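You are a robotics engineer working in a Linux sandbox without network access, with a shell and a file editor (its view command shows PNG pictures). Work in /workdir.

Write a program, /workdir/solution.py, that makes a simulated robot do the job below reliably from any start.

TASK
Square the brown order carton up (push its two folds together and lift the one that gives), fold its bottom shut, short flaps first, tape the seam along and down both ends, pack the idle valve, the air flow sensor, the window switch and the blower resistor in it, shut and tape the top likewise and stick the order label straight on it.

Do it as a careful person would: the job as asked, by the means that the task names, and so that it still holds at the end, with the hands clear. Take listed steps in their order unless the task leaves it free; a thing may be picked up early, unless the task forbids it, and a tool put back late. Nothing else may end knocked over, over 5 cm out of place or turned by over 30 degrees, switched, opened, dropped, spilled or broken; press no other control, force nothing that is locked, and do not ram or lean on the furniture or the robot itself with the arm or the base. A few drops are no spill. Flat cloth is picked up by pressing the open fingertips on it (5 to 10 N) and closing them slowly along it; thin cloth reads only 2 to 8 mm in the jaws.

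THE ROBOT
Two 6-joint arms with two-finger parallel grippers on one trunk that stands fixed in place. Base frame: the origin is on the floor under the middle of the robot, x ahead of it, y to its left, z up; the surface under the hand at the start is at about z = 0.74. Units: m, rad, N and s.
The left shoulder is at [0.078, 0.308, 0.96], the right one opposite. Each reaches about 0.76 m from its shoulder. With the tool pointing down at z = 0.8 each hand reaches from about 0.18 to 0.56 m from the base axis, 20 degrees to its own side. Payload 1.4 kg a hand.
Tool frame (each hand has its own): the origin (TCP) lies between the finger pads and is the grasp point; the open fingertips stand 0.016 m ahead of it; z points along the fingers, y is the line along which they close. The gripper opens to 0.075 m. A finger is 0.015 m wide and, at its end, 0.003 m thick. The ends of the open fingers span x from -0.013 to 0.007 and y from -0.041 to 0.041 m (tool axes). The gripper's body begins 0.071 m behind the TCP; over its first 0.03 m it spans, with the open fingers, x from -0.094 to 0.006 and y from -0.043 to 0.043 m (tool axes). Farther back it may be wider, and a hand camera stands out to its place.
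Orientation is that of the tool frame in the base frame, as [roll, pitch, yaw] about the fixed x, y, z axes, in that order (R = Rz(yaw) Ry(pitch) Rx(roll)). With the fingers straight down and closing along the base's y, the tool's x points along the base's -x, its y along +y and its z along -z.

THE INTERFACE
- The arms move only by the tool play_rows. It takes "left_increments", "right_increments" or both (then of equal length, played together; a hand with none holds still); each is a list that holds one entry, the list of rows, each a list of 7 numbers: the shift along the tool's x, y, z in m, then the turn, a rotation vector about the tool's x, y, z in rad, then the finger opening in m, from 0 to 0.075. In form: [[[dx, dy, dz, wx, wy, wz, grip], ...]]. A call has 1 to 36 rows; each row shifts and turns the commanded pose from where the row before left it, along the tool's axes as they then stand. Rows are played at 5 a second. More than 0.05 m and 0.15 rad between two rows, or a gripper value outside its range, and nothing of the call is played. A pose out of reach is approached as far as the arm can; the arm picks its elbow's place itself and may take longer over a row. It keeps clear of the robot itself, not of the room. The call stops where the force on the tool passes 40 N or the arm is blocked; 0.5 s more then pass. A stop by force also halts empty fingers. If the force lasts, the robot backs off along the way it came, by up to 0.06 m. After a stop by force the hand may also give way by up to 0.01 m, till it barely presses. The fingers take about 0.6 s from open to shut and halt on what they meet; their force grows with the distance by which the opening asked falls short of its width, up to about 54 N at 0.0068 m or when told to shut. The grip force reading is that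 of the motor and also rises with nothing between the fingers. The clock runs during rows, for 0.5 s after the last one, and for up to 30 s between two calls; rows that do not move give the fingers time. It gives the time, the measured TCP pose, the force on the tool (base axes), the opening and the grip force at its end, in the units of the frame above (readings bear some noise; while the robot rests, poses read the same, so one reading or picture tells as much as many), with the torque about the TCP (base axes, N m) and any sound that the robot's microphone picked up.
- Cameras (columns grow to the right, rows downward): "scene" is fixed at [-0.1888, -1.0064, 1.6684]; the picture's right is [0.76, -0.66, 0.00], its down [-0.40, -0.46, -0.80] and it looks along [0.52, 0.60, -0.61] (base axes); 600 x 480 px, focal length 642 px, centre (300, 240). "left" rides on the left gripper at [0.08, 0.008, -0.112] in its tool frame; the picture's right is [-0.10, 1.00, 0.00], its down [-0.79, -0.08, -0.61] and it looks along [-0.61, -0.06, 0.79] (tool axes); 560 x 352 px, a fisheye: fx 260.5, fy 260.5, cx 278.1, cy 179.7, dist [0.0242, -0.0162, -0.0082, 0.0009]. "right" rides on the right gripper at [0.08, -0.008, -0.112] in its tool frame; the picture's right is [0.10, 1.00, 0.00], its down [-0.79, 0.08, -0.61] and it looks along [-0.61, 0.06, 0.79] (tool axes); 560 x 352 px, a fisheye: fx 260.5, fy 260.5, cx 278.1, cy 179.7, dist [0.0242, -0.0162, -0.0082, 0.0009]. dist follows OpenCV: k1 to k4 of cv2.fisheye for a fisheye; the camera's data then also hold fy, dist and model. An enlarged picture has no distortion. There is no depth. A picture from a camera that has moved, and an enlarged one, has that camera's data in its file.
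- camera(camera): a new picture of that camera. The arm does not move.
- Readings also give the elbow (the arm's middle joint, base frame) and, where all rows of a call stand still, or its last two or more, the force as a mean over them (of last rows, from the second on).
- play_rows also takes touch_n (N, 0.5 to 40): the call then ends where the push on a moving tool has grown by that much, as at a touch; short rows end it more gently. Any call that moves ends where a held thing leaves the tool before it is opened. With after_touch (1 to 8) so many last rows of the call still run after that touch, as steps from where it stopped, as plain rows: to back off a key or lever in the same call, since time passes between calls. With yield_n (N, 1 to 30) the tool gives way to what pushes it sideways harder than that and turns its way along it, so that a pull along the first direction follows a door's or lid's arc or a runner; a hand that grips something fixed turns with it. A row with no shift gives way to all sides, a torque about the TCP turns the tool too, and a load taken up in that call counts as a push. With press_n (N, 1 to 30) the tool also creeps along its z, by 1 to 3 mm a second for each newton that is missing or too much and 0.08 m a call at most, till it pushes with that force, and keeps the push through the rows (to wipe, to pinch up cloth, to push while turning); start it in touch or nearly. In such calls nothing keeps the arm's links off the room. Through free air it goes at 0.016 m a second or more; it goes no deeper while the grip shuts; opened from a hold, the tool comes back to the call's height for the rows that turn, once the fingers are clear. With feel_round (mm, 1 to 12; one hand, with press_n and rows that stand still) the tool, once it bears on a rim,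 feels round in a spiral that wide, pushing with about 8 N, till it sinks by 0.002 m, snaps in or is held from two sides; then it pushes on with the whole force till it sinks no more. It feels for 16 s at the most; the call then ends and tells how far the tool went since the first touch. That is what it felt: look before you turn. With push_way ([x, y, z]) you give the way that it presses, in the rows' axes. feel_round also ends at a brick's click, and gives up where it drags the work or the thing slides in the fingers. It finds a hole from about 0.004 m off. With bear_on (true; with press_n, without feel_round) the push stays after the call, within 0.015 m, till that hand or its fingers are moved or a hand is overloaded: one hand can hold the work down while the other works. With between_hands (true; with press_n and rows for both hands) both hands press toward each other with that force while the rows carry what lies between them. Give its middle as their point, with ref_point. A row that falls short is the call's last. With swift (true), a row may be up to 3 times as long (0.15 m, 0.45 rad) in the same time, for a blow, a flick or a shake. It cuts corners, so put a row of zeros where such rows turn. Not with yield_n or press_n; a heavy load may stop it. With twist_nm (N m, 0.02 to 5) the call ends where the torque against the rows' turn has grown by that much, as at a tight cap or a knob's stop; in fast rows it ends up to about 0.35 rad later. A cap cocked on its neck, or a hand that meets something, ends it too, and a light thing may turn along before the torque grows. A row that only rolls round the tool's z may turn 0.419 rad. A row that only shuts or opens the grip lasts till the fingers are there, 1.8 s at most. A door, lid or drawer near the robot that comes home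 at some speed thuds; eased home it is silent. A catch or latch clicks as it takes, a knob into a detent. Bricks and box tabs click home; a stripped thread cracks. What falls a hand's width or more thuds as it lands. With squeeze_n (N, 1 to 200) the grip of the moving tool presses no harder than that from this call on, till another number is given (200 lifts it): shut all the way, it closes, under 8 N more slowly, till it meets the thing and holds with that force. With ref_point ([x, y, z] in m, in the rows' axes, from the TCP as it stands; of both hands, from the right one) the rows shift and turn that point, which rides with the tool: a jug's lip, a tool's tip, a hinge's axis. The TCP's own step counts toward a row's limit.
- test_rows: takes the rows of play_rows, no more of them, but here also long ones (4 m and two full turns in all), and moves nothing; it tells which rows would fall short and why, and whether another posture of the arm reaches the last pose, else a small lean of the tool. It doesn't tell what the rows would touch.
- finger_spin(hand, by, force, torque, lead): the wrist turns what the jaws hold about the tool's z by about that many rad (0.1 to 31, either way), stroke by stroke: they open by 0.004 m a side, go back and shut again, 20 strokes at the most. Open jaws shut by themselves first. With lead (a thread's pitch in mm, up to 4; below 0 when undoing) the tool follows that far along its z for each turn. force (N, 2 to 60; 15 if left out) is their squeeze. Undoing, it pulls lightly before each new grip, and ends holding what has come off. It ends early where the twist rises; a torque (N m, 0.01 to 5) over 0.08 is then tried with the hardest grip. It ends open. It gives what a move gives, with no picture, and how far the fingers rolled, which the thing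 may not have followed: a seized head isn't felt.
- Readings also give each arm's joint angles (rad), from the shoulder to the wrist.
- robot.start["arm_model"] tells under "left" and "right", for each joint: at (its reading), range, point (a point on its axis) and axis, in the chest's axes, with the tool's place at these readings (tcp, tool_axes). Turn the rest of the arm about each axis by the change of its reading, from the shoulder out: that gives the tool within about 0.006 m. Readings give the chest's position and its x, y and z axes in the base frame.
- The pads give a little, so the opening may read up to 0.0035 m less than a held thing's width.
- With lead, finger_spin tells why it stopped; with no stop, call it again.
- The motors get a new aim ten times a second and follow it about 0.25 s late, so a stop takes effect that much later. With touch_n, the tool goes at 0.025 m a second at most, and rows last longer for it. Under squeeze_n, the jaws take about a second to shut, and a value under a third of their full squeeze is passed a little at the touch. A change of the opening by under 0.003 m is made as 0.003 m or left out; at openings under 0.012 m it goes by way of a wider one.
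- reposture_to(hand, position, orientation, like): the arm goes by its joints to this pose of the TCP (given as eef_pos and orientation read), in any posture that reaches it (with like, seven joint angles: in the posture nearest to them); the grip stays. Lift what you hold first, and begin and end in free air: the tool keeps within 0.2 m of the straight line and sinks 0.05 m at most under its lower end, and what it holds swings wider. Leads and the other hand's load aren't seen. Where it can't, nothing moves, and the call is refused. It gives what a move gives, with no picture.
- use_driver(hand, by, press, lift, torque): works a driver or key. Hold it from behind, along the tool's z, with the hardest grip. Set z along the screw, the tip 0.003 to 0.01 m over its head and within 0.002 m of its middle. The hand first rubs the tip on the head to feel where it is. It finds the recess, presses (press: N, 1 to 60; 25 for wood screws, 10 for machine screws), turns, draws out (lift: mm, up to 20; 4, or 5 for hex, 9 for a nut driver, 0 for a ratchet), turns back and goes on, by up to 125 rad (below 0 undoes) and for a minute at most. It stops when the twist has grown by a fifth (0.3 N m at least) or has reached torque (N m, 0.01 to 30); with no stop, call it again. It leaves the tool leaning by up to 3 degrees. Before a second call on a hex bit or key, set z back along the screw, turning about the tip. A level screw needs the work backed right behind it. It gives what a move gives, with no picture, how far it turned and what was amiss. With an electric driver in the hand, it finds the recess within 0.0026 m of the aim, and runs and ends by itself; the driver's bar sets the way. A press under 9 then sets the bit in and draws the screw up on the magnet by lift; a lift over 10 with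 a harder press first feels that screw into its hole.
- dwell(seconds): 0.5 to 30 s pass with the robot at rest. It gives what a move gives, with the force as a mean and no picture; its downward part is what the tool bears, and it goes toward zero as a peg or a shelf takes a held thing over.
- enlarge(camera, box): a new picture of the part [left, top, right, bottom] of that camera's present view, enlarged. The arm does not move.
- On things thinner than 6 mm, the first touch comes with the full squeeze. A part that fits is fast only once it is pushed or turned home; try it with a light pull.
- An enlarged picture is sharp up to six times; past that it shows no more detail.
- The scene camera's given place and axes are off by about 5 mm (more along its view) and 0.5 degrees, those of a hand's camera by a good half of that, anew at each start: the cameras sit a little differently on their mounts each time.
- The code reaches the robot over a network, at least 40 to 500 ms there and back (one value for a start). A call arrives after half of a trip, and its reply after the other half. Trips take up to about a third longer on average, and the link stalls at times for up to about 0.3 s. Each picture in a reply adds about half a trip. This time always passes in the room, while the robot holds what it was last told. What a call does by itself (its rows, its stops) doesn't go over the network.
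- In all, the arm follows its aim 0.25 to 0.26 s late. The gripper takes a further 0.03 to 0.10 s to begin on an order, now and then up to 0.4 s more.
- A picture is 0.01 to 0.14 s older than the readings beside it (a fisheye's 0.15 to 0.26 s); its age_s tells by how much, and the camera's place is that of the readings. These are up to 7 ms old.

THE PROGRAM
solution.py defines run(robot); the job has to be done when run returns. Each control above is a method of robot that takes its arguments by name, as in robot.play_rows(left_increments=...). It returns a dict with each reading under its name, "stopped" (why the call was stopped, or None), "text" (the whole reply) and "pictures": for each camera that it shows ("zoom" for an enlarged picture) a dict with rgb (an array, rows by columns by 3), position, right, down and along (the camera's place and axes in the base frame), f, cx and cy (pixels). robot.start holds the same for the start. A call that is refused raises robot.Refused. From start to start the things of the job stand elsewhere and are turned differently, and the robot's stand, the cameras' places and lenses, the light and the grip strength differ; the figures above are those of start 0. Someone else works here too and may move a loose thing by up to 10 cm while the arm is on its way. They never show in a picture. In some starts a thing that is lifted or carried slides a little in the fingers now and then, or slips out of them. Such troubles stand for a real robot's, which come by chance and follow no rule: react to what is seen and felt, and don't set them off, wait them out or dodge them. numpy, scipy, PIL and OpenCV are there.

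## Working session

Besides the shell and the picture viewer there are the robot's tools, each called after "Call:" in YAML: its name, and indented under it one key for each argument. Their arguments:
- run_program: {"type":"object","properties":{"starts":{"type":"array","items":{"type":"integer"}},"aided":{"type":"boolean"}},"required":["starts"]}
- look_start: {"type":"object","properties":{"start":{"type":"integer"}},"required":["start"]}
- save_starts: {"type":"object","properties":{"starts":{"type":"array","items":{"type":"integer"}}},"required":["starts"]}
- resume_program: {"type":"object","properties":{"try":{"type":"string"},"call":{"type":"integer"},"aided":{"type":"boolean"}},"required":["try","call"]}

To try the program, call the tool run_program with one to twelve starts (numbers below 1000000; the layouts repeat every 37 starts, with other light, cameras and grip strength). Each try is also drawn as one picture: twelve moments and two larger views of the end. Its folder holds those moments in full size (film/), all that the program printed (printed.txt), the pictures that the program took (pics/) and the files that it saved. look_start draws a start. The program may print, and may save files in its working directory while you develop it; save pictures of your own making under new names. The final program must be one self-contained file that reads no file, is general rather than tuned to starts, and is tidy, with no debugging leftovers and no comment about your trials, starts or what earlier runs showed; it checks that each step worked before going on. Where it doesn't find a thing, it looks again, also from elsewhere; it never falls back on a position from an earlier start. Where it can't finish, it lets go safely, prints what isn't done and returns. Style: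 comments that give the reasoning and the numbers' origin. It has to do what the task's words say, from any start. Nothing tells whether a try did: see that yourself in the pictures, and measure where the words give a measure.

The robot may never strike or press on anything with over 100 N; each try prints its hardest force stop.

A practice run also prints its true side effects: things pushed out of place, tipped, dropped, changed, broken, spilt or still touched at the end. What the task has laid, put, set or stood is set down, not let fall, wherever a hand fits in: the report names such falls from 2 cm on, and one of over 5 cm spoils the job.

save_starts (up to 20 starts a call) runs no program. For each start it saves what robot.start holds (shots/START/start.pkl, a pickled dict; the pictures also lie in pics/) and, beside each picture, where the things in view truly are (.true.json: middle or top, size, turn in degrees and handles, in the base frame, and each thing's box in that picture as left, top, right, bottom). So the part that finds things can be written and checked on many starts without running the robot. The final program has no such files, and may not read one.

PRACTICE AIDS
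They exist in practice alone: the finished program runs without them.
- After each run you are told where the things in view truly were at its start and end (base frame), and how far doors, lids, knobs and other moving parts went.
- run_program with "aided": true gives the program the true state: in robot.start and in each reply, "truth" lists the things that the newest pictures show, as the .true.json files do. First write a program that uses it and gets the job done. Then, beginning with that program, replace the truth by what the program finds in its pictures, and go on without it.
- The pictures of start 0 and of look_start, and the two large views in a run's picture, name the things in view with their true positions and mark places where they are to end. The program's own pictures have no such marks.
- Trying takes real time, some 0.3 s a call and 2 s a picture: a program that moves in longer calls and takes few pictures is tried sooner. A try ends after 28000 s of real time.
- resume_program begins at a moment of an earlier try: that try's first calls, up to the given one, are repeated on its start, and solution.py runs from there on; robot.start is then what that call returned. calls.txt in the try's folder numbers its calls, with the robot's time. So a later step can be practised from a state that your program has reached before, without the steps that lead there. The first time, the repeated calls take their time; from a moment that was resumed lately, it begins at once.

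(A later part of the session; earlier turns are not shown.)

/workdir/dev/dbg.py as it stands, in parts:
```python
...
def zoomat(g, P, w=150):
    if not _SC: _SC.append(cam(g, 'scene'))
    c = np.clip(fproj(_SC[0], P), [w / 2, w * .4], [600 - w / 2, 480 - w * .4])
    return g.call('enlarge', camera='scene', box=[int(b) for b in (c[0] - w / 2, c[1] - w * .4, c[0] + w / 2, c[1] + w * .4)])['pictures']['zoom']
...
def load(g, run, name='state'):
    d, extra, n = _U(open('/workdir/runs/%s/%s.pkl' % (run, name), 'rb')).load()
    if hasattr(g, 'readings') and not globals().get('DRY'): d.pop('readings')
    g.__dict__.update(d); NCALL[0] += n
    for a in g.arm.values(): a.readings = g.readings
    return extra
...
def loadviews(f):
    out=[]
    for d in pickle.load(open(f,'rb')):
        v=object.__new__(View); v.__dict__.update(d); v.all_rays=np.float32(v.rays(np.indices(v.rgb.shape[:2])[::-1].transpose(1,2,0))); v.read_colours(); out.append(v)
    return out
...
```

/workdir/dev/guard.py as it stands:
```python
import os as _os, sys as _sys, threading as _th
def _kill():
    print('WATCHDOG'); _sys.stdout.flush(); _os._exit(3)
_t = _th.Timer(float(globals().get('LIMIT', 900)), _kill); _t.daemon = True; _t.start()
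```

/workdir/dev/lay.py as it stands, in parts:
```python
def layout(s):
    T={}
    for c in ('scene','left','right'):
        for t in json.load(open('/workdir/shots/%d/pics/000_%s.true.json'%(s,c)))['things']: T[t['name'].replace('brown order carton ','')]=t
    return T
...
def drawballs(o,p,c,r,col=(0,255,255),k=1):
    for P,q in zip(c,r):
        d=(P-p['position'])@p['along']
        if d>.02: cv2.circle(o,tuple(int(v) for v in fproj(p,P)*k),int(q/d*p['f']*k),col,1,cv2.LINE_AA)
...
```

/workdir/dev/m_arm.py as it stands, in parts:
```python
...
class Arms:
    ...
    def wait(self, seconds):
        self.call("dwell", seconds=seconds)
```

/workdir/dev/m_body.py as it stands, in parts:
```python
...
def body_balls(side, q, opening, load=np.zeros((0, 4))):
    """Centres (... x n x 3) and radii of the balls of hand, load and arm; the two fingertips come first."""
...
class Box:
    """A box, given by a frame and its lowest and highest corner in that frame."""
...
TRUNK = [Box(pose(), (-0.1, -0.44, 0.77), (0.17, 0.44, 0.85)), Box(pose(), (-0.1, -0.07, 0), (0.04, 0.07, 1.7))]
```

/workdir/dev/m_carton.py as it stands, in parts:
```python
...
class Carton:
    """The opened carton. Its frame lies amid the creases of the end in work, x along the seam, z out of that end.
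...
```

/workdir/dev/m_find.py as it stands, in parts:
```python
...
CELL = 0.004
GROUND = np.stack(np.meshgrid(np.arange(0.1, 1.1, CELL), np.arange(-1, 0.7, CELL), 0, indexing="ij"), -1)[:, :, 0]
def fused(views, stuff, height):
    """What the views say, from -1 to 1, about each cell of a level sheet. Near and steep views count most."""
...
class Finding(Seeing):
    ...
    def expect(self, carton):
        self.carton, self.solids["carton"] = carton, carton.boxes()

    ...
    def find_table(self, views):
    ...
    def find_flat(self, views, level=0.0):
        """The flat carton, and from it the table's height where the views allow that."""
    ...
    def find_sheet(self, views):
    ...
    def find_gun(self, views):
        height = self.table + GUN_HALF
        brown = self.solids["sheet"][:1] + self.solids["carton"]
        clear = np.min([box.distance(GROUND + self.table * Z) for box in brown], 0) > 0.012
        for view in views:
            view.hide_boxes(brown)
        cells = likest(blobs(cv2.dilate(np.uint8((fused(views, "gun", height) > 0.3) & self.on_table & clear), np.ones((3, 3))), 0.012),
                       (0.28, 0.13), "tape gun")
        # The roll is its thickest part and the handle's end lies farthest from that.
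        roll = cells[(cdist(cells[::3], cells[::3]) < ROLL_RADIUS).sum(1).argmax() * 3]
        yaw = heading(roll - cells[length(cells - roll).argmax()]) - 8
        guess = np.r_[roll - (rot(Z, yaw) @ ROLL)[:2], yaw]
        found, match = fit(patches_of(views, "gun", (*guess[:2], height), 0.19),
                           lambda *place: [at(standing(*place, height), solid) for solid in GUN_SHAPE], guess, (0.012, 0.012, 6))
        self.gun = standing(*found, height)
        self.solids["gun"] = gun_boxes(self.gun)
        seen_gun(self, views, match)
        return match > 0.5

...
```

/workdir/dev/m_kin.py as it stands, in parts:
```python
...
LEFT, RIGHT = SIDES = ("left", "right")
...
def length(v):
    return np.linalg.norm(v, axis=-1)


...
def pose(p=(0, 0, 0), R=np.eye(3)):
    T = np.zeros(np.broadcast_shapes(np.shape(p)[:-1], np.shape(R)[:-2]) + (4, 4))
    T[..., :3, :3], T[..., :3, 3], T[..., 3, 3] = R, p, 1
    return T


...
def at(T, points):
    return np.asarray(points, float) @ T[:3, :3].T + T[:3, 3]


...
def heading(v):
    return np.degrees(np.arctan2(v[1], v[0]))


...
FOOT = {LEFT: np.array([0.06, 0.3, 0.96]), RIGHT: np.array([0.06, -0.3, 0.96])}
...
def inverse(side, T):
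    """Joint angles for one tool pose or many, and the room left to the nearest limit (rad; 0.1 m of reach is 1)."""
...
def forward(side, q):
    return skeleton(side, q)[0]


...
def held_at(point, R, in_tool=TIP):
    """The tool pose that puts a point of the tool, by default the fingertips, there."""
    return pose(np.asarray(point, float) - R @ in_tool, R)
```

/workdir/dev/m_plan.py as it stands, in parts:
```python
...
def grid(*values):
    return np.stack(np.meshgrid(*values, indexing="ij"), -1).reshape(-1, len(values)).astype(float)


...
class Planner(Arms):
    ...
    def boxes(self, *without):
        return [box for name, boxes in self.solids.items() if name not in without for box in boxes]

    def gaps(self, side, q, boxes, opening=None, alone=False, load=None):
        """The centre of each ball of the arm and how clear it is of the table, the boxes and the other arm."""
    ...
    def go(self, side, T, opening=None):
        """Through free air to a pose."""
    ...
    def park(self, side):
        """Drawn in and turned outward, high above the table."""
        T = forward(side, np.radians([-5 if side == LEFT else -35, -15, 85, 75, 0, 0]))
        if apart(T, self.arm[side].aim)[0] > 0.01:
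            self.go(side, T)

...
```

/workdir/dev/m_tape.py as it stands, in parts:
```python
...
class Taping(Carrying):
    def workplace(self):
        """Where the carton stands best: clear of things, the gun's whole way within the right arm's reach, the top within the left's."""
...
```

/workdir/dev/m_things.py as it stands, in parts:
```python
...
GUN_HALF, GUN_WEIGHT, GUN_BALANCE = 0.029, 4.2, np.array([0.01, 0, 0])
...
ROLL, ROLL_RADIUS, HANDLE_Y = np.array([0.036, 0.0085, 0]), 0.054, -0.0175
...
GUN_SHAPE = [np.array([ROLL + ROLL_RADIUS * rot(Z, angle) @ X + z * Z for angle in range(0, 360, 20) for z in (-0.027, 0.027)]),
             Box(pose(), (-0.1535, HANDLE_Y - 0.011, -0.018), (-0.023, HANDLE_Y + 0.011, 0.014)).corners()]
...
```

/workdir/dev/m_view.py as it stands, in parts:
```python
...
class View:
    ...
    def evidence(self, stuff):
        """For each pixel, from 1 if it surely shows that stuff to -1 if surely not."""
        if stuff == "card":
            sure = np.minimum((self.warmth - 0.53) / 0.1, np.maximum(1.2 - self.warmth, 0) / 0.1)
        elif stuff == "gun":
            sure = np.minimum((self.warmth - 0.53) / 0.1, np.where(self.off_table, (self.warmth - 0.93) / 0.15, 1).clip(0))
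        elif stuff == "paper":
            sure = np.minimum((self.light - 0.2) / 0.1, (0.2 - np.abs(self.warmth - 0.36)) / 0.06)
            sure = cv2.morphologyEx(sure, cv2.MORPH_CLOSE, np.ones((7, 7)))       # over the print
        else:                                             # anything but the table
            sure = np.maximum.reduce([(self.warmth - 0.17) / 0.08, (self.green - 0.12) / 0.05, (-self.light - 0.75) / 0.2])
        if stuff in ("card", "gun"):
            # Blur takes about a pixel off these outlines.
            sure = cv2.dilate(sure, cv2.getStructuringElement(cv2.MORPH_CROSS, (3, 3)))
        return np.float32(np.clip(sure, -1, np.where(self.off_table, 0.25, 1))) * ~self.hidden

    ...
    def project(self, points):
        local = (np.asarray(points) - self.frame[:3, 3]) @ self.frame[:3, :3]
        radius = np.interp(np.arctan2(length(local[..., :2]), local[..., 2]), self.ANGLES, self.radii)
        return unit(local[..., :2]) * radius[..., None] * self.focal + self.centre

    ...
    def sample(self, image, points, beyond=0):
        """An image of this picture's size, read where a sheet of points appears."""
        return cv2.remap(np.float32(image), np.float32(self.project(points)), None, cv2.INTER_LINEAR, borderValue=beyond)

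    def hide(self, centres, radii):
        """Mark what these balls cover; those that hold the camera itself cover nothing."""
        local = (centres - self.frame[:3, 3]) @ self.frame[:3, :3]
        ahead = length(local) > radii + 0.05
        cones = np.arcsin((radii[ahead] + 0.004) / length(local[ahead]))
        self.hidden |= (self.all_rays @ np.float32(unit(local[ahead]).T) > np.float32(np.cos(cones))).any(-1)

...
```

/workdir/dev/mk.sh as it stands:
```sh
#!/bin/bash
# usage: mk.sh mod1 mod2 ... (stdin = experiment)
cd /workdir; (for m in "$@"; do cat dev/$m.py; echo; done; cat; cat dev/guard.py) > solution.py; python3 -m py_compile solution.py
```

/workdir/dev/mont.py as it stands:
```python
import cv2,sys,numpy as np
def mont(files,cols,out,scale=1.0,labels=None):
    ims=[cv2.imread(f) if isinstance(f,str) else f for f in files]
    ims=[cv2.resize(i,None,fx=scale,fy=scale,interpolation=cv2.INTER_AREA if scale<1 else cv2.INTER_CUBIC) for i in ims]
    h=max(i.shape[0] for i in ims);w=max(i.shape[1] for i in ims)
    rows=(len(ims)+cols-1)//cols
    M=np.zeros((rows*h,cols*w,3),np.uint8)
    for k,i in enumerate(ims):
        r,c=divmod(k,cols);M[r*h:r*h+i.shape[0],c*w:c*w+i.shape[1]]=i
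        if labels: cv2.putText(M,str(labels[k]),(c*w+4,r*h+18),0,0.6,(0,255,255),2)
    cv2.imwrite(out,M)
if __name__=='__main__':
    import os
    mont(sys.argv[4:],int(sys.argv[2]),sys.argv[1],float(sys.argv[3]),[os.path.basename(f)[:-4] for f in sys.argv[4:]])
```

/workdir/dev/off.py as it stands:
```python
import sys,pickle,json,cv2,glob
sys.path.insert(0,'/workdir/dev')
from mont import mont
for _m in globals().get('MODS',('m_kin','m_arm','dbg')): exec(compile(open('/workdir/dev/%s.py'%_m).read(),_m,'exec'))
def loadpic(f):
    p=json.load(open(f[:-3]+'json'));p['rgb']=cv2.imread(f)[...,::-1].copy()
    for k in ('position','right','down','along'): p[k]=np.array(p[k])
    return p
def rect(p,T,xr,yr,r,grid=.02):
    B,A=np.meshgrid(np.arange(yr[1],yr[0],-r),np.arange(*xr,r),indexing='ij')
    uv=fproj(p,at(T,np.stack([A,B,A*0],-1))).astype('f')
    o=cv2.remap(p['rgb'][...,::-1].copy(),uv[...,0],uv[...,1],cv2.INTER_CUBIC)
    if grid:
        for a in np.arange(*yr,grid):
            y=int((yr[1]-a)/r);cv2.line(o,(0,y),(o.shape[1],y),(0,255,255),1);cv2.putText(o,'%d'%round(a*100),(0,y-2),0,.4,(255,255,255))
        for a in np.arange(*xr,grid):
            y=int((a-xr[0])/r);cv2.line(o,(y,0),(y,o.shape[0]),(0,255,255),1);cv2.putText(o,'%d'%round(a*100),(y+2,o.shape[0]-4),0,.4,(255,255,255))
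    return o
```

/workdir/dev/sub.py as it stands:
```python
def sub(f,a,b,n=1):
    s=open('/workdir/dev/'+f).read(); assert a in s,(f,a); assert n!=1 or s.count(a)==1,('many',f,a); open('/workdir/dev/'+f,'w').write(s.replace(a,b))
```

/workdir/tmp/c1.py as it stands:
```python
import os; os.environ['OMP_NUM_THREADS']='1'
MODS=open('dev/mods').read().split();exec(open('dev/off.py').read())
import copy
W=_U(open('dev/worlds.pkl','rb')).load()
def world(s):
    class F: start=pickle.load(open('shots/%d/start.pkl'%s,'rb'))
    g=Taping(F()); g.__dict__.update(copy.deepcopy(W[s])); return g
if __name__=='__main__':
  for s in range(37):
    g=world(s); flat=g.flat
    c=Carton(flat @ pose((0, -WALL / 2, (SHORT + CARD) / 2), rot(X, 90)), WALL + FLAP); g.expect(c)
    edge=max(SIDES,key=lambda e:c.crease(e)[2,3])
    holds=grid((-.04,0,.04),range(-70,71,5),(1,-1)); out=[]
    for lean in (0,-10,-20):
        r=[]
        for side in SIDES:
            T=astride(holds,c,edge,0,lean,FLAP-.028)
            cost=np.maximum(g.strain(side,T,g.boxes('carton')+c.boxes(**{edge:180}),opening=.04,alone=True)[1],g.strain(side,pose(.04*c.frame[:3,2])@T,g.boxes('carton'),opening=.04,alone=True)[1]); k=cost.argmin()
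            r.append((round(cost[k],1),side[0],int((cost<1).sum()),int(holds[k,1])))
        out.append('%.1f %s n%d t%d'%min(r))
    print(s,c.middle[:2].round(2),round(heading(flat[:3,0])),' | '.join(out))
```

View /workdir/tmp/a.png

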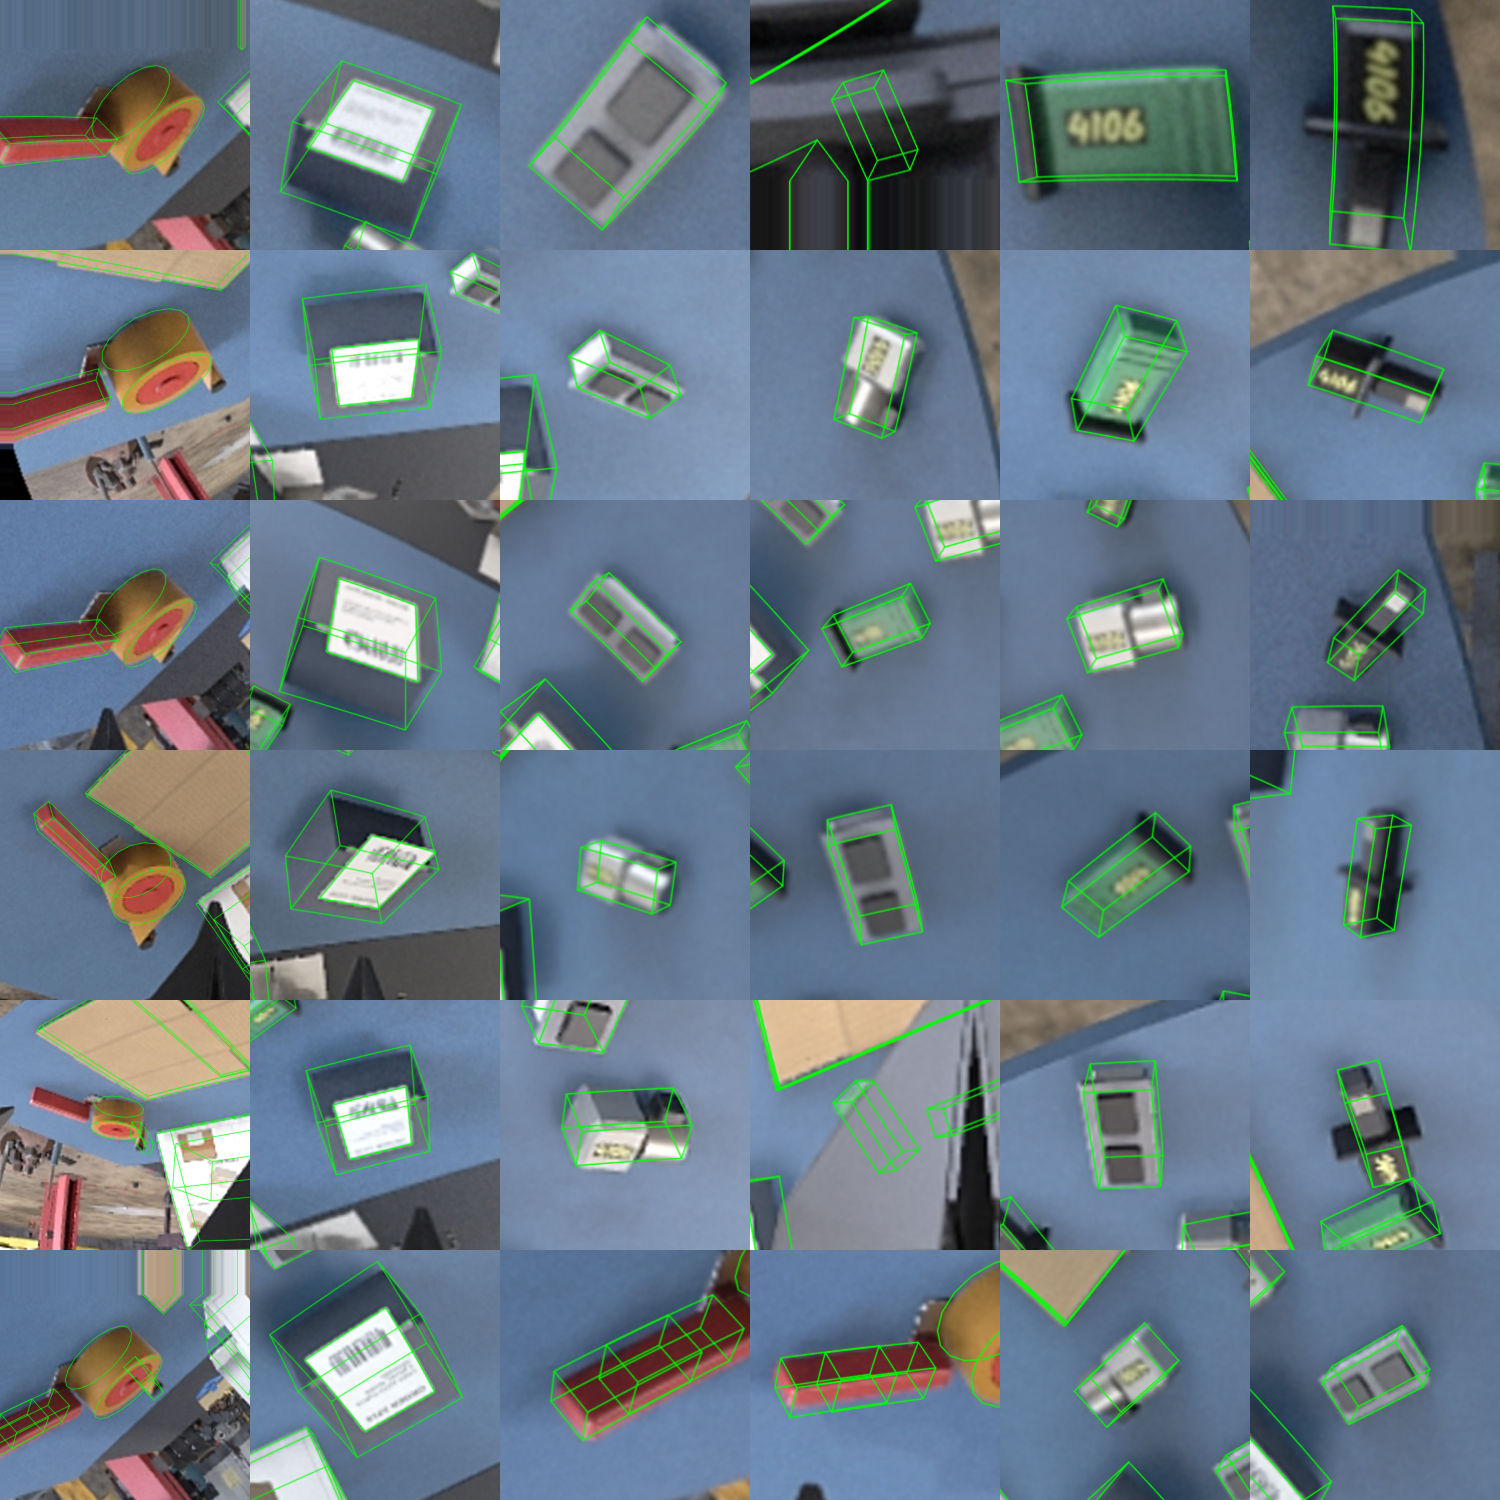

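```bash
cd /workdir && cat > tmp/v5.py <<'P'
MODS=open('dev/mods').read().split()+['lay'];exec(open('dev/off.py').read())
out=[]
for s in (12,3,23,20,7,30):
    V=loadviews('runs/050_start%d/views.pkl'%s)
    for v in V: v.hide(*body_balls(v.name,v.joints,0))
    g=object.__new__(Finding);g.table=.74;g.solids={'trunk':TRUNK}
    g.find_table(V);g.find_flat(V,.008);g.find_sheet(V);g.find_gun(V); print(heading(g.gun[:3,0]))
    F=fused(V,'gun',g.table+GUN_HALF); o=cv2.cvtColor(np.uint8(127+127*F),cv2.COLOR_GRAY2BGR); o[~g.on_table]//=2
    o=cv2.resize(o,None,fx=2,fy=2)
    for c in GUN_SHAPE: cv2.polylines(o,[cv2.convexHull(np.int32((at(g.gun,c)[:,1::-1]-(-1,.1))/CELL*2))],True,(0,0,255))
    out.append(o[:,:450])
cv2.imwrite('tmp/a.png',np.vstack([np.hstack(out[:3]),np.hstack(out[3:])]))
P
timeout 300 python3 tmp/v5.py; grep "gun match" runs/063_*/printed.txt
```

```text
  gun match 0.98 [ 0.562 -0.406  0.765]
22.61363576026928
  gun match 0.95 [ 0.364 -0.774  0.766]
-1.6416903402582135
  gun match 0.97 [ 0.597 -0.469  0.768]
16.934040849153412
  gun match 0.97 [ 0.515 -0.59   0.768]
-10.211493780571615
  gun match 0.89 [ 0.7   -0.682  0.762]
148.35383308978814
  gun match 0.89 [ 0.694 -0.358  0.769]
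-173.93778068934245
```

View /workdir/tmp/a.png

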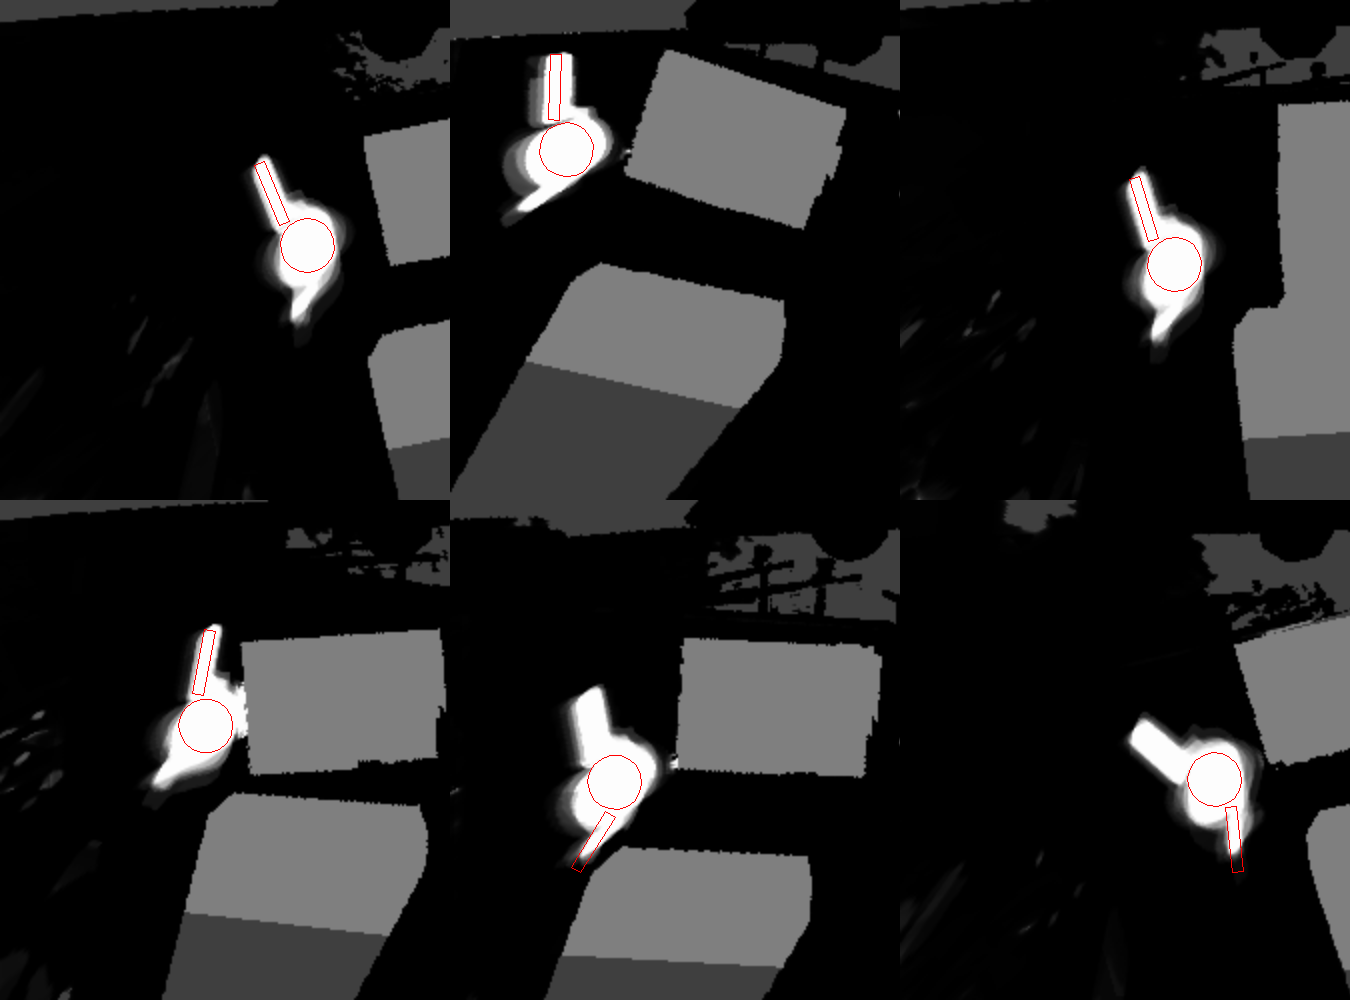

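```bash
cd /workdir && python3 - <<'P'
exec(open('/workdir/dev/sub.py').read())
sub('dev/m_view.py','''        elif stuff == "paper":''','''        elif stuff == "red":
            sure = np.minimum((self.warmth - 0.8) / 0.1, (-self.green - 0.12) / 0.08)
        elif stuff == "paper":''')
sub('dev/m_find.py','''        # The roll is its thickest part and the handle's end lies farthest from that.
        roll = cells[(cdist(cells[::3], cells[::3]) < ROLL_RADIUS).sum(1).argmax() * 3]
        yaw = heading(roll - cells[length(cells - roll).argmax()]) - 8
''','''        # The roll is its thickest part, and what is red beside that is the handle.
        roll = cells[(cdist(cells[::3], cells[::3]) < ROLL_RADIUS).sum(1).argmax() * 3]
        red = roll - GROUND[fused(views, "red", height) > 0.3][:, :2]
        yaw = heading(red[np.abs(length(red) - 0.14) < 0.055].sum(0)) - 11
''')
P
timeout 300 python3 tmp/v5.py; cat dev/sub.py
```

```text
  gun match 0.98 [ 0.562 -0.406  0.765]
22.61363576026928
  gun match 0.95 [ 0.364 -0.774  0.766]
-1.6416903402582135
  gun match 0.97 [ 0.597 -0.469  0.768]
16.934040849153412
  gun match 0.97 [ 0.515 -0.59   0.768]
-10.211493780571615
  gun match 0.89 [ 0.7   -0.682  0.762]
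148.35383308978814
  gun match 0.89 [ 0.694 -0.358  0.769]
-173.93778068934245
def sub(f,a,b,n=1):
    s=open('/workdir/dev/'+f).read(); assert a in s,(f,a); assert n!=1 or s.count(a)==1,('many',f,a); open('/workdir/dev/'+f,'w').write(s.replace(a,b))Traceback (most recent call last):
  File "<stdin>", line 2, in <module>
  File "<string>", line 2, in sub
FileNotFoundError: [Errno 2] No such file or directory: '/workdir/dev/dev/m_view.py'
```

```bash
cd /workdir && python3 - <<'P'
exec(open('/workdir/dev/sub.py').read())
sub('m_view.py','''        elif stuff == "paper":''','''        elif stuff == "red":
            sure = np.minimum((self.warmth - 0.8) / 0.1, (-self.green - 0.12) / 0.08)
        elif stuff == "paper":''')
sub('m_find.py','''        # The roll is its thickest part and the handle's end lies farthest from that.
        roll = cells[(cdist(cells[::3], cells[::3]) < ROLL_RADIUS).sum(1).argmax() * 3]
        yaw = heading(roll - cells[length(cells - roll).argmax()]) - 8
''','''        # The roll is its thickest part, and what is red beside that is the handle.
        roll = cells[(cdist(cells[::3], cells[::3]) < ROLL_RADIUS).sum(1).argmax() * 3]
        red = roll - GROUND[fused(views, "red", height) > 0.3][:, :2]
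        yaw = heading(red[np.abs(length(red) - 0.14) < 0.055].sum(0)) - 11
''')
P
timeout 300 python3 tmp/v5.py; python3 - <<'P'
import os;os.chdir('/workdir')
MODS=open('dev/mods').read().split()+['lay'];exec(open('dev/off.py').read())
out=[]
for s in (12,23,20,30):
    V=loadviews('runs/050_start%d/views.pkl'%s);L=layout(s)
    for v in V: v.hide(*body_balls(v.name,v.joints,0))
    row=[]
    for n in ('idle valve','air flow sensor'):
        P=np.array(L[n]['centre'])
        for v in sorted(V,key=lambda v:-v.sample(~v.hidden,P+.04*Box.SIGNS[None]).min()/length(P-v.frame[:3,3]))[:3]:
            w=int(26/length(P-v.frame[:3,3])*1.3);c=v.project(P);row.append(cv2.resize(cv2.getRectSubPix(v.rgb[...,::-1].copy(),(w,w),tuple(map(float,c))),(220,220),interpolation=cv2.INTER_CUBIC))
    out.append(np.hstack(row))
cv2.imwrite('tmp/a.png',np.vstack(out))
P
```

```text
  gun match 0.98 [ 0.562 -0.406  0.765]
22.620703614695756
  gun match 0.94 [ 0.363 -0.774  0.766]
-1.2191649583409803
  gun match 0.97 [ 0.598 -0.469  0.768]
16.999289777707705
  gun match 0.97 [ 0.514 -0.59   0.768]
-10.007854987033905
  gun match 0.96 [ 0.635 -0.684  0.762]
11.120292801112898
  gun match 0.97 [ 0.644 -0.402  0.769]
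49.733451616736374
```

View /workdir/tmp/a.png

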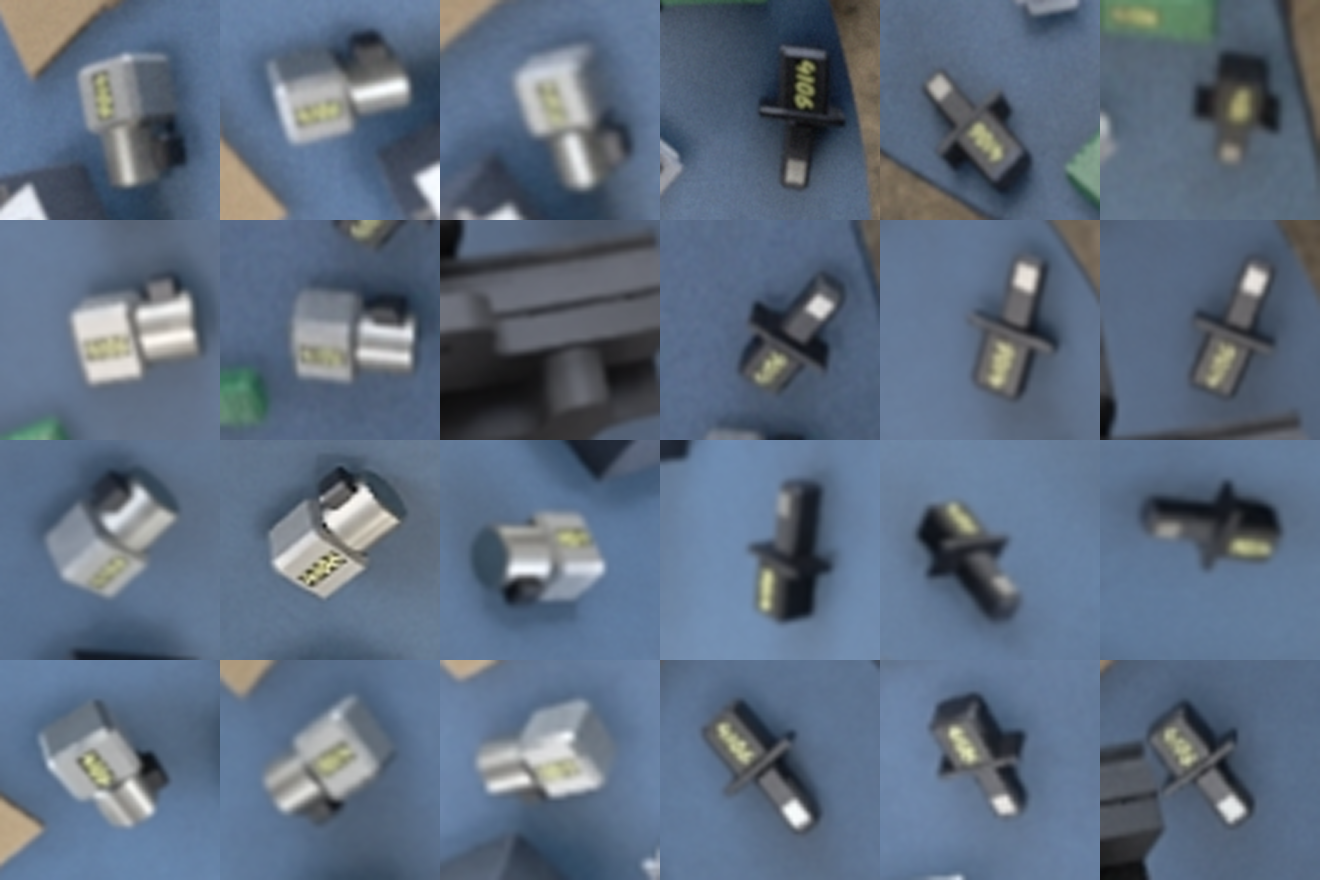

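```bash
cd /workdir && cat > tmp/run.py <<'P'
def run(robot):
    g=Taping(robot); load(g,'067_start1','placed')
    out=[]
    g.park(LEFT)
    for yaw,roll in ((-40,0),(-40,90),(20,-60)):
        g.go(RIGHT,forward(RIGHT,np.radians([yaw,20,85,75,0,roll])),.05); g.wait(.5)
        a=g.arm[RIGHT]; p=zoomat(g,at(a.tool,(-.02,0,-.11)),220); out.append((p,a.joints))
    pickle.dump(out,open('z.pkl','wb'))
P
dev/mk.sh $(cat dev/mods) < tmp/run.py
```

```text
(no output)
```

Call:
resume_program:
  try: "067_start1"
  call: 320
  aided: true

```text
start 1: the program ran to its end; ended at 649 s after 12 calls; force stops 0; side effects: none; picture: runs/068_start1/film.png
truly, at the start (base frame, m): brown order carton middle [0.459, -0.215, 0.743], turned -92.0 degrees; idle valve middle [0.513, 0.012, 0.759], turned -91.0 degrees; brown order carton inside top [0.414, -0.214, 0.829], turned -92.0 degrees; air flow sensor middle [0.324, -0.033, 0.754], turned 9.0 degrees; window switch middle [0.33, 0.112, 0.756], turned 68.0 degrees; blower resistor middle [0.428, 0.127, 0.756], turned 120.0 degrees; order label middle [0.618, 0.024, 0.816], turned -92.0 degrees; brown order carton left bottom flap middle [0.37, -0.177, 0.749], turned to 0.0 degrees (shut 90.0, open 0.0); brown order carton front bottom flap middle [0.365, -0.212, 0.743], turned to 0.0 degrees (shut 90.0, open 0.0); brown order carton left wall middle [0.46, -0.18, 0.749], turned to 2.0 degrees (shut 90.0, open 0.0); brown order carton back bottom flap middle [0.359, -0.382, 0.752], turned to 0.0 degrees (shut 90.0, open 0.0); brown order carton back wall middle [0.452, -0.385, 0.752], turned to 178.0 degrees (shut 90.0, open 0.0); brown order carton right bottom flap middle [0.361, -0.417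, 0.746], turned to -0.0 degrees (shut 90.0, open 0.0); brown order carton left top flap middle [0.55, -0.184, 0.749], turned to 0.0 degrees (shut 90.0, open 0.0); brown order carton front top flap middle [0.553, -0.219, 0.743], turned to 0.0 degrees (shut 90.0, open 0.0); brown order carton right wall middle [0.451, -0.421, 0.746], turned to 2.0 degrees (shut 90.0, open 0.0)
truly, at the end (base frame, m): brown order carton middle [0.518, -0.118, 0.793], turned -42.0 degrees; idle valve middle [0.513, 0.012, 0.759], turned -91.0 degrees; brown order carton inside top [0.461, -0.183, 0.749], turned -42.0 degrees; air flow sensor middle [0.324, -0.033, 0.754], turned 9.0 degrees; window switch middle [0.33, 0.112, 0.756], turned 68.0 degrees; blower resistor middle [0.428, 0.127, 0.756], turned 120.0 degrees; order label middle [0.618, 0.024, 0.816], turned -92.0 degrees; brown order carton back top flap middle [0.406, -0.251, 0.887], turned to -0.5 degrees (shut 90.0, open 0.0); brown order carton left top flap middle [0.372, -0.104, 0.883], turned to 1.1 degrees (shut 90.0, open 0.0); brown order carton back wall middle [0.406, -0.251, 0.793], turned to 91.5 degrees (shut 90.0, open 0.0); brown order carton front top flap middle [0.518, -0.118, 0.887], turned to 0.3 degrees (shut 90.0, open 0.0); brown order carton right top flap middle [0.553, -0.265, 0.883], turned to -0.0 degrees (shut 90.0, open 0.0); brown order carton left wall middle [0.371, -0.104, 0.793], turned to 88.5 degrees (shut 90.0, open 0.0); brown order carton back bottom flap middle [0.435, -0.219, 0.743], turned to 90.2 degrees (shut 90.0, open 0.0); brown order carton left bottom flap middle [0.404, -0.132, 0.746], turned to 89.9 degrees (shut 90.0, open 0.0); brown order carton right wall middle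 [0.553, -0.266, 0.793], turned to 88.5 degrees (shut 90.0, open 0.0)
truly, parts that move: brown order carton left bottom flap turns from 90 (shut) to 0 (open) degrees: 0 at the start, 0 to 90.5 on the way, 89.9 at the end; brown order carton front bottom flap turns from 90 (shut) to 0 (open) degrees: 0 at the start, 0 to 90.2 on the way, 90.2 at the end; brown order carton left wall turns from 90 (shut) to 0 (open) degrees: 2 at the start, 2 to 88.5 on the way, 88.5 at the end; brown order carton back bottom flap turns from 90 (shut) to 0 (open) degrees: 0 at the start, 0 to 90.3 on the way, 90.2 at the end; brown order carton back wall turns from 90 (shut) to 0 (open) degrees: 178 at the start, 91.5 to 178 on the way, 91.5 at the end; brown order carton right bottom flap turns from 90 (shut) to 0 (open) degrees: -0 at the start, -0 to 90.2 on the way, 89.9 at the end; brown order carton left top flap turns from 90 (shut) to 0 (open) degrees: 0 at the start, 0 to 1.2 on the way, 1.1 at the end; brown order carton front top flap turns from 90 (shut) to 0 (open) degrees: 0 at the start, 0 to 0.3 on the way, 0.3 at the end
```

```bash
cd /workdir && python3 - <<'P'
MODS=open('dev/mods').read().split()+['lay'];exec(open('dev/off.py').read())
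out=[]
for p,q in pickle.load(open('runs/068_start1/z.pkl','rb')):
    o=p['rgb'][...,::-1].copy(); r=o.copy(); drawballs(o,p,*body_balls(RIGHT,q,.05)); out.append(np.vstack([r,o]))
o=np.hstack(out);cv2.imwrite('tmp/a.png',cv2.resize(o,None,fx=1500/o.shape[1],fy=1500/o.shape[1],interpolation=cv2.INTER_AREA))
P
```

```text
(no output)
```

View /workdir/tmp/a.png

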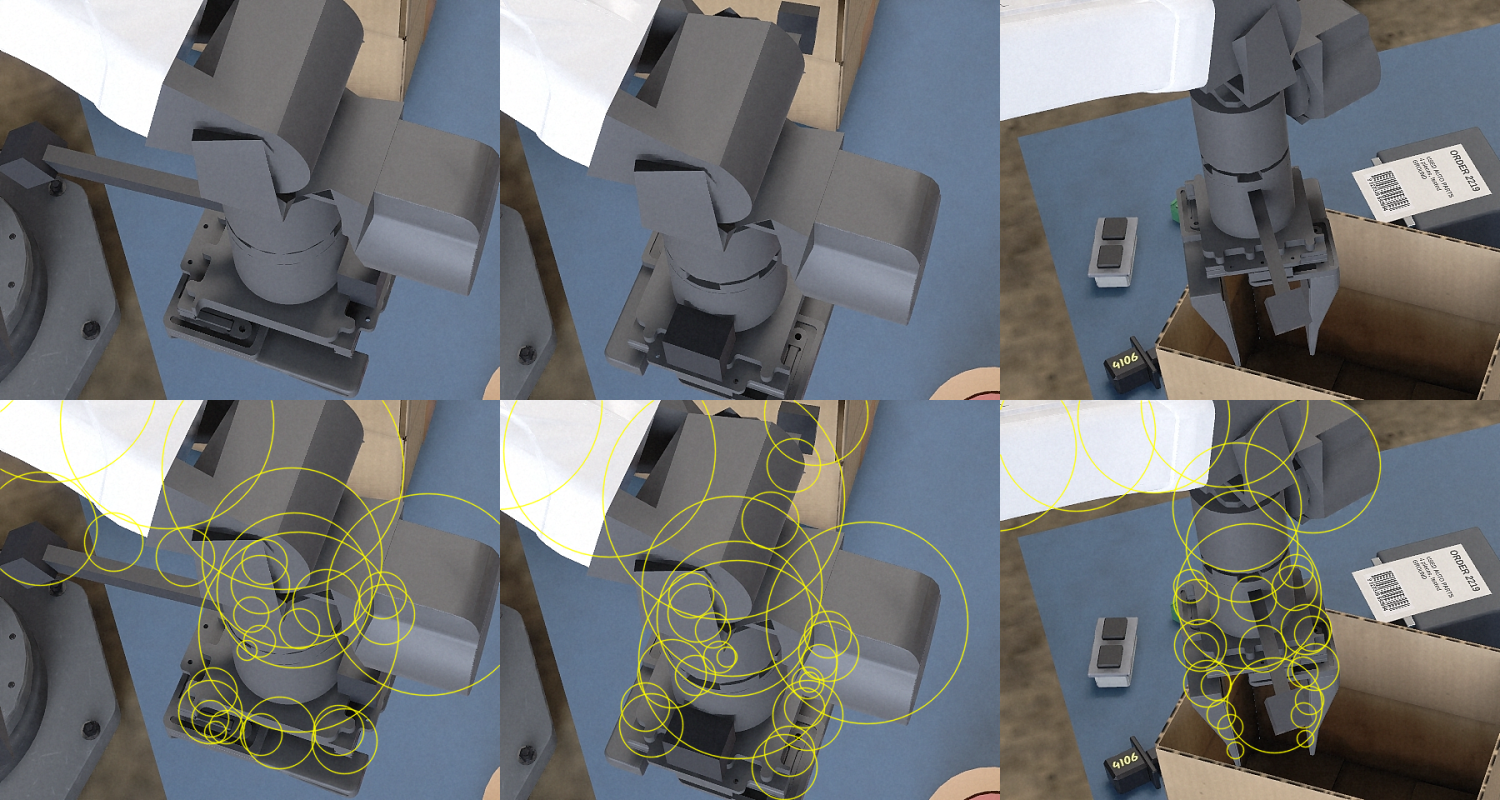

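```bash
cd /workdir && cat > tmp/k3.py <<'P'
exec(open('tmp/c1.py').read().split("if __name__")[0])
note=lambda *a:None
for s in (1,7,12,30,3,16):
    g=world(s); g.expect(Carton(pose((.45,-.2,g.table+.103)),.103)); g.expect(Carton(g.workplace(),.103)); C=g.carton.frame
    print(s,C[:2,3].round(2),round(heading(C[:3,0])),[ (round(length((C[:3,3]-FOOT[h])[:2]),2),round(heading(C[:3,3]-FOOT[h]))) for h in SIDES])
    x,y,yaw,a,b=grid(np.arange(-.075,.076,.025),np.arange(-.045,.046,.015),range(0,360,15),range(-35,36,5),(-10,0,10)).T
    R=Rotation.from_euler('ZXY',np.c_[yaw,b,a+180],degrees=True).as_matrix()
    T=C@held_at(np.c_[x,y,0*x-.103+.008+.018],R)
    M=[]
    for side in SIDES:
        q,room=inverse(side,T); free=np.full(len(T),-.099); ok=room>.06
        free[ok]=g.gaps(side,q[ok],g.carton.boxes(),.055,True)[1][:,2:].min(1)
        M.append((free.reshape(7,7,-1).max(-1).T[::-1]*1000).round().astype(int))
    for l,r in zip(*M): print(' '.join('%4d'%v for v in l),'  |',' '.join('%4d'%v for v in r))
P
time python3 tmp/k3.py
```

```text
1 [ 0.46 -0.17] -40 [(np.float64(0.62), -50), (np.float64(0.42), 17)]
  -6   -2   -5  -12  -17  -99  -99   |   -1   -3   -1   -3   -3   -3   -5
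  -4   -2   -3   -6  -14  -99  -99   |    0    2    2    7    4    6    8
  -4   -1   -3  -10  -22  -99  -99   |    0    2    3    4    4    6    8
  -4   -4   -3   -4  -23  -99  -99   |    0    2    3    9    4    6    8
  -4   -4   -3  -10  -99  -99  -99   |    0    4    3    0    6    6    8
  -5   -2   -3  -12  -99  -99  -99   |   -1    2    2    2    2    2   -1
  -6   -8   -5  -12  -99  -99  -99   |   -1    1    1    1    1    1   -1
7 [ 0.52 -0.27] -50 [(np.float64(0.74), -51), (np.float64(0.46), 3)]
 -99  -99  -99  -99  -99  -99  -99   |   -2   -3   -2   -2   -3   -3   -5
 -99  -99  -99  -99  -99  -99  -99   |    0    2    2    4    4    6    8
 -99  -99  -99  -99  -99  -99  -99   |    0    2    3    1    4    6    8
 -99  -99  -99  -99  -99  -99  -99   |    0    1    3    9    5    6    8
 -99  -99  -99  -99  -99  -99  -99   |    0    4    5    0    6    6    8
 -99  -99  -99  -99  -99  -99  -99   |   -1    2    2    2    2    2    1
 -99  -99  -99  -99  -99  -99  -99   |   -1    1    1    1    1    1   -1
12 [ 0.5  -0.07] -40 [(np.float64(0.58), -40), (np.float64(0.49), 27)]
  -3   -2    1   -3  -12  -13  -99   |    4    6    9    0   -5   -3   -5
   0    0    2   -2   -6   -8  -99   |    7    5    3   10    4    6    3
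   0    0    0    0   -9   -6  -99   |    4    5    6    4    6    6    8
   0    0   -3   -4   -4   -8  -99   |    0    6    6   14   12    7    8
   0    0    0    0   -9   -6  -99   |    0    4    1    2    6    6    8
   0    0    2   -2   -6   -8  -99   |   -1    2    2    2    2    2   -1
  -3   -2    1   -3  -12  -13  -99   |   -1    1    1    1    1    1   -1
30 [ 0.52 -0.05] -30 [(np.float64(0.58), -37), (np.float64(0.52), 29)]
  -3    1    1   -2   -8  -13  -99   |   -1   -2    1   -5   -6   -3   -5
   0    2    2   -2   -6   -8  -99   |    0    2    2    9    4    6    8
   0    0    0    0   -4   -6  -99   |    0    2    3    4    4    6    8
   0    0   -3   -4   -4   -5  -99   |    0    2    3    9    4    6    8
   0    0    0   -4   -4   -5  -99   |    0    4    2    0    6    6    8
   0    0    2   -2   -6   -5  -99   |   -1    2    2    2    2    2   -1
  -3   -2    1   -3  -12   -5  -99   |   -1    1    1    1    1    1   -1
3 [ 0.44 -0.25] -45 [(np.float64(0.67), -55), (np.float64(0.38), 7)]
 -11  -17  -16  -99  -99  -99  -99   |   -2   -3   -2   -2   -3   -3   -5
 -14  -12  -14  -99  -99  -99  -99   |    0    2    2    3    4    6    8
 -16  -12  -13  -99  -99  -99  -99   |    0    0    3    1    4    6    8
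 -16  -14  -13  -99  -99  -99  -99   |    0    1    3    9    6    6    8
 -17  -16  -17  -99  -99  -99  -99   |    0    0    5    0    6    6    8
 -17  -19  -99  -99  -99  -99  -99   |   -1    2    2    2    2    2    2
 -12  -21  -99  -99  -99  -99  -99   |   -1    1    1    1    1    1   -1
16 [ 0.38 -0.32] -65 [(np.float64(0.7), -63), (np.float64(0.32), -4)]
 -32  -99  -99  -99  -99  -99  -99   |    0   -3    0   -4   -3   -3   -5
 -32  -99  -99  -99  -99  -99  -99   |    0    2    2    8    4    6    8
 -32  -99  -99  -99  -99  -99  -99   |    0    2    6    5    4    6    8
 -32  -99  -99  -99  -99  -99  -99   |    0    2    6   14   13    9    8
 -32  -99  -99  -99  -99  -99  -99   |    0    4    2    2    6    6    8
 -23  -99  -99  -99  -99  -99  -99   |   -1    2    2    2    2    2   -1
 -16  -99  -99  -99  -99  -99  -99   |   -1    1    1    1    1    1   -1
real	0m12.234s
user	0m11.367s
sys	0m0.812s
```

```bash
cd /workdir && sed -i 's/g.carton.boxes(),.055/[Box(g.carton.crease(e),(-.2,-.3,-.1),(.002,.3,FLAP)) for e in INWARD],.055/; s/for s in (1,7,12,30,3,16)/for s in (1,7,30,16)/' tmp/k3.py && time python3 tmp/k3.py
```

```text
1 [ 0.46 -0.17] -40 [(np.float64(0.62), -50), (np.float64(0.42), 17)]
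 -31  -30  -27  -31  -36  -99  -99   |   -1   -3   -1   -3   -3   -3   -5
 -27  -26  -23  -23  -23  -99  -99   |   -2    2    2    7    4    6    6
 -26  -26  -22  -30  -27  -99  -99   |   -2    2    3    4    4    6    6
 -25  -20  -27  -39  -23  -99  -99   |   -1    2    3    5    4    6    6
 -24  -22  -21  -24  -99  -99  -99   |   -1    4    3    0    6    6    6
 -24  -24  -20  -23  -99  -99  -99   |   -4   -2   -1    1   -3    2   -1
 -24  -23  -18  -27  -99  -99  -99   |   -7   -7   -5   -6   -3   -5   -5
7 [ 0.52 -0.27] -50 [(np.float64(0.74), -51), (np.float64(0.46), 3)]
 -99  -99  -99  -99  -99  -99  -99   |   -2   -3   -2   -2   -3   -3   -5
 -99  -99  -99  -99  -99  -99  -99   |   -2    2    2    4    4    6    8
 -99  -99  -99  -99  -99  -99  -99   |   -2    2    3    1    4    6    8
 -99  -99  -99  -99  -99  -99  -99   |   -5    1    3    9    5    6    8
 -99  -99  -99  -99  -99  -99  -99   |   -8    4    5   -2    6    6    8
 -99  -99  -99  -99  -99  -99  -99   |   -5    1   -1    2   -1    2    1
 -99  -99  -99  -99  -99  -99  -99   |   -7   -7   -5   -3   -3   -5   -5
30 [ 0.52 -0.05] -30 [(np.float64(0.58), -37), (np.float64(0.52), 29)]
 -30  -22  -20  -18  -18  -13  -99   |   -1   -2    1   -5   -6   -3   -5
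 -26  -26  -22  -19  -12   -8  -99   |    0    2    2    9    4    6    8
 -26  -25  -19  -19  -14   -6  -99   |   -3    2    3    4    4    6    8
 -20  -20  -20  -23  -14   -5  -99   |   -1    2    3    9    4    6    8
 -20  -20  -20  -19  -12   -5  -99   |   -1    4    2   -1    6    6    8
 -22  -22  -21  -16  -12   -5  -99   |  -12   -9   -1    1   -4    2   -1
 -22  -22  -21  -16  -12   -5  -99   |  -14   -7   -5  -10   -6   -5   -5
16 [ 0.38 -0.32] -65 [(np.float64(0.7), -63), (np.float64(0.32), -4)]
 -99  -99  -99  -99  -99  -99  -99   |  -22  -22  -22  -22  -22  -22  -22
 -99  -99  -99  -99  -99  -99  -99   |  -22  -22  -22  -22  -22  -22  -22
 -99  -99  -99  -99  -99  -99  -99   |  -22  -22  -22  -22  -22  -22  -22
 -64  -99  -99  -99  -99  -99  -99   |  -22  -22  -22  -22  -22  -22  -22
 -64  -99  -99  -99  -99  -99  -99   |  -22  -22  -22  -22  -22  -22  -22
 -64  -99  -99  -99  -99  -99  -99   |  -22  -22  -22  -22  -22  -22  -22
 -64  -99  -99  -99  -99  -99  -99   |  -22  -22  -22  -22  -22  -22  -22
real	0m7.207s
user	0m6.461s
sys	0m0.689s
```

```bash
cd /workdir && grep -rhoi "stopped[^.]*\." runs/*/printed.txt | sed 's/[0-9.]\+/N/g' | sort | uniq -c | sort -rn | head -20; grep -rh ">>" runs/*/printed.txt | sed 's/[-0-9.]\+/N/g' | sort | uniq -c | sort -rn | head -30 | cut -c1-220
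```

```text
      6 STOPPED right hand out of reach, approached as far as the arm can: row N (row N: joint N at its end (N is at the shoulder); short by N
      1 stopped', 'text', 'N
     38    >> [N] stops so far: N, the hardest at N N
     14    >> [N] heard: rip
      8  | N: N (N N, N N)   >> [N] stops so far: N, the hardest at N N
      6    >> right hand out of reach, approached as far as the arm can: row N (row N: joint N at its end (N is at the shoulder); short by N m and N rad)
      5    >> [N] right hand out of reach, approached as far as the arm can: row N (row N: the arm would meet the robot's body; short by N m and N rad)
      3    >> [N] left hand out of reach, approached as far as the arm can: row N (row N: the arm would meet the robot's body; short by N m and N rad)
      3    >> [N] heard: snap
      3    >> [N] heard: rip, rip
      1 (N, N, N) (N, N, N) [N   N   N] [N    N   N] :   >> [N] stops so far: N, the hardest at N N
      1 (N, N, N) (N, N, N) [N   N    N ] [N  N   N] : | N: N (N N, N N) | N: N (N N, N N) | N: N (N N, N N)   >> [N] stops so far: N, the hardest at N N
      1 (N, N, N) (N, N, N) [N    N   N] [N  N    N] :   >> [N] stops so far: N, the hardest at N N
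      1    >> [N] stopped in row N (left hand): the held thing left the tool; the commanded pose is now the measured one
      1    >> [N] stopped in row N (left hand): the force on the tool passed its limit at N N (the readings are from after the stop); the commanded pose is now the measured one
      1    >> [N] heard: thud
      1    >> [N] heard: snap, rip
      1    >> [N] heard: rip, snap
      1    >> [N] heard: rip, rip, rip, rip, rip, rip
```

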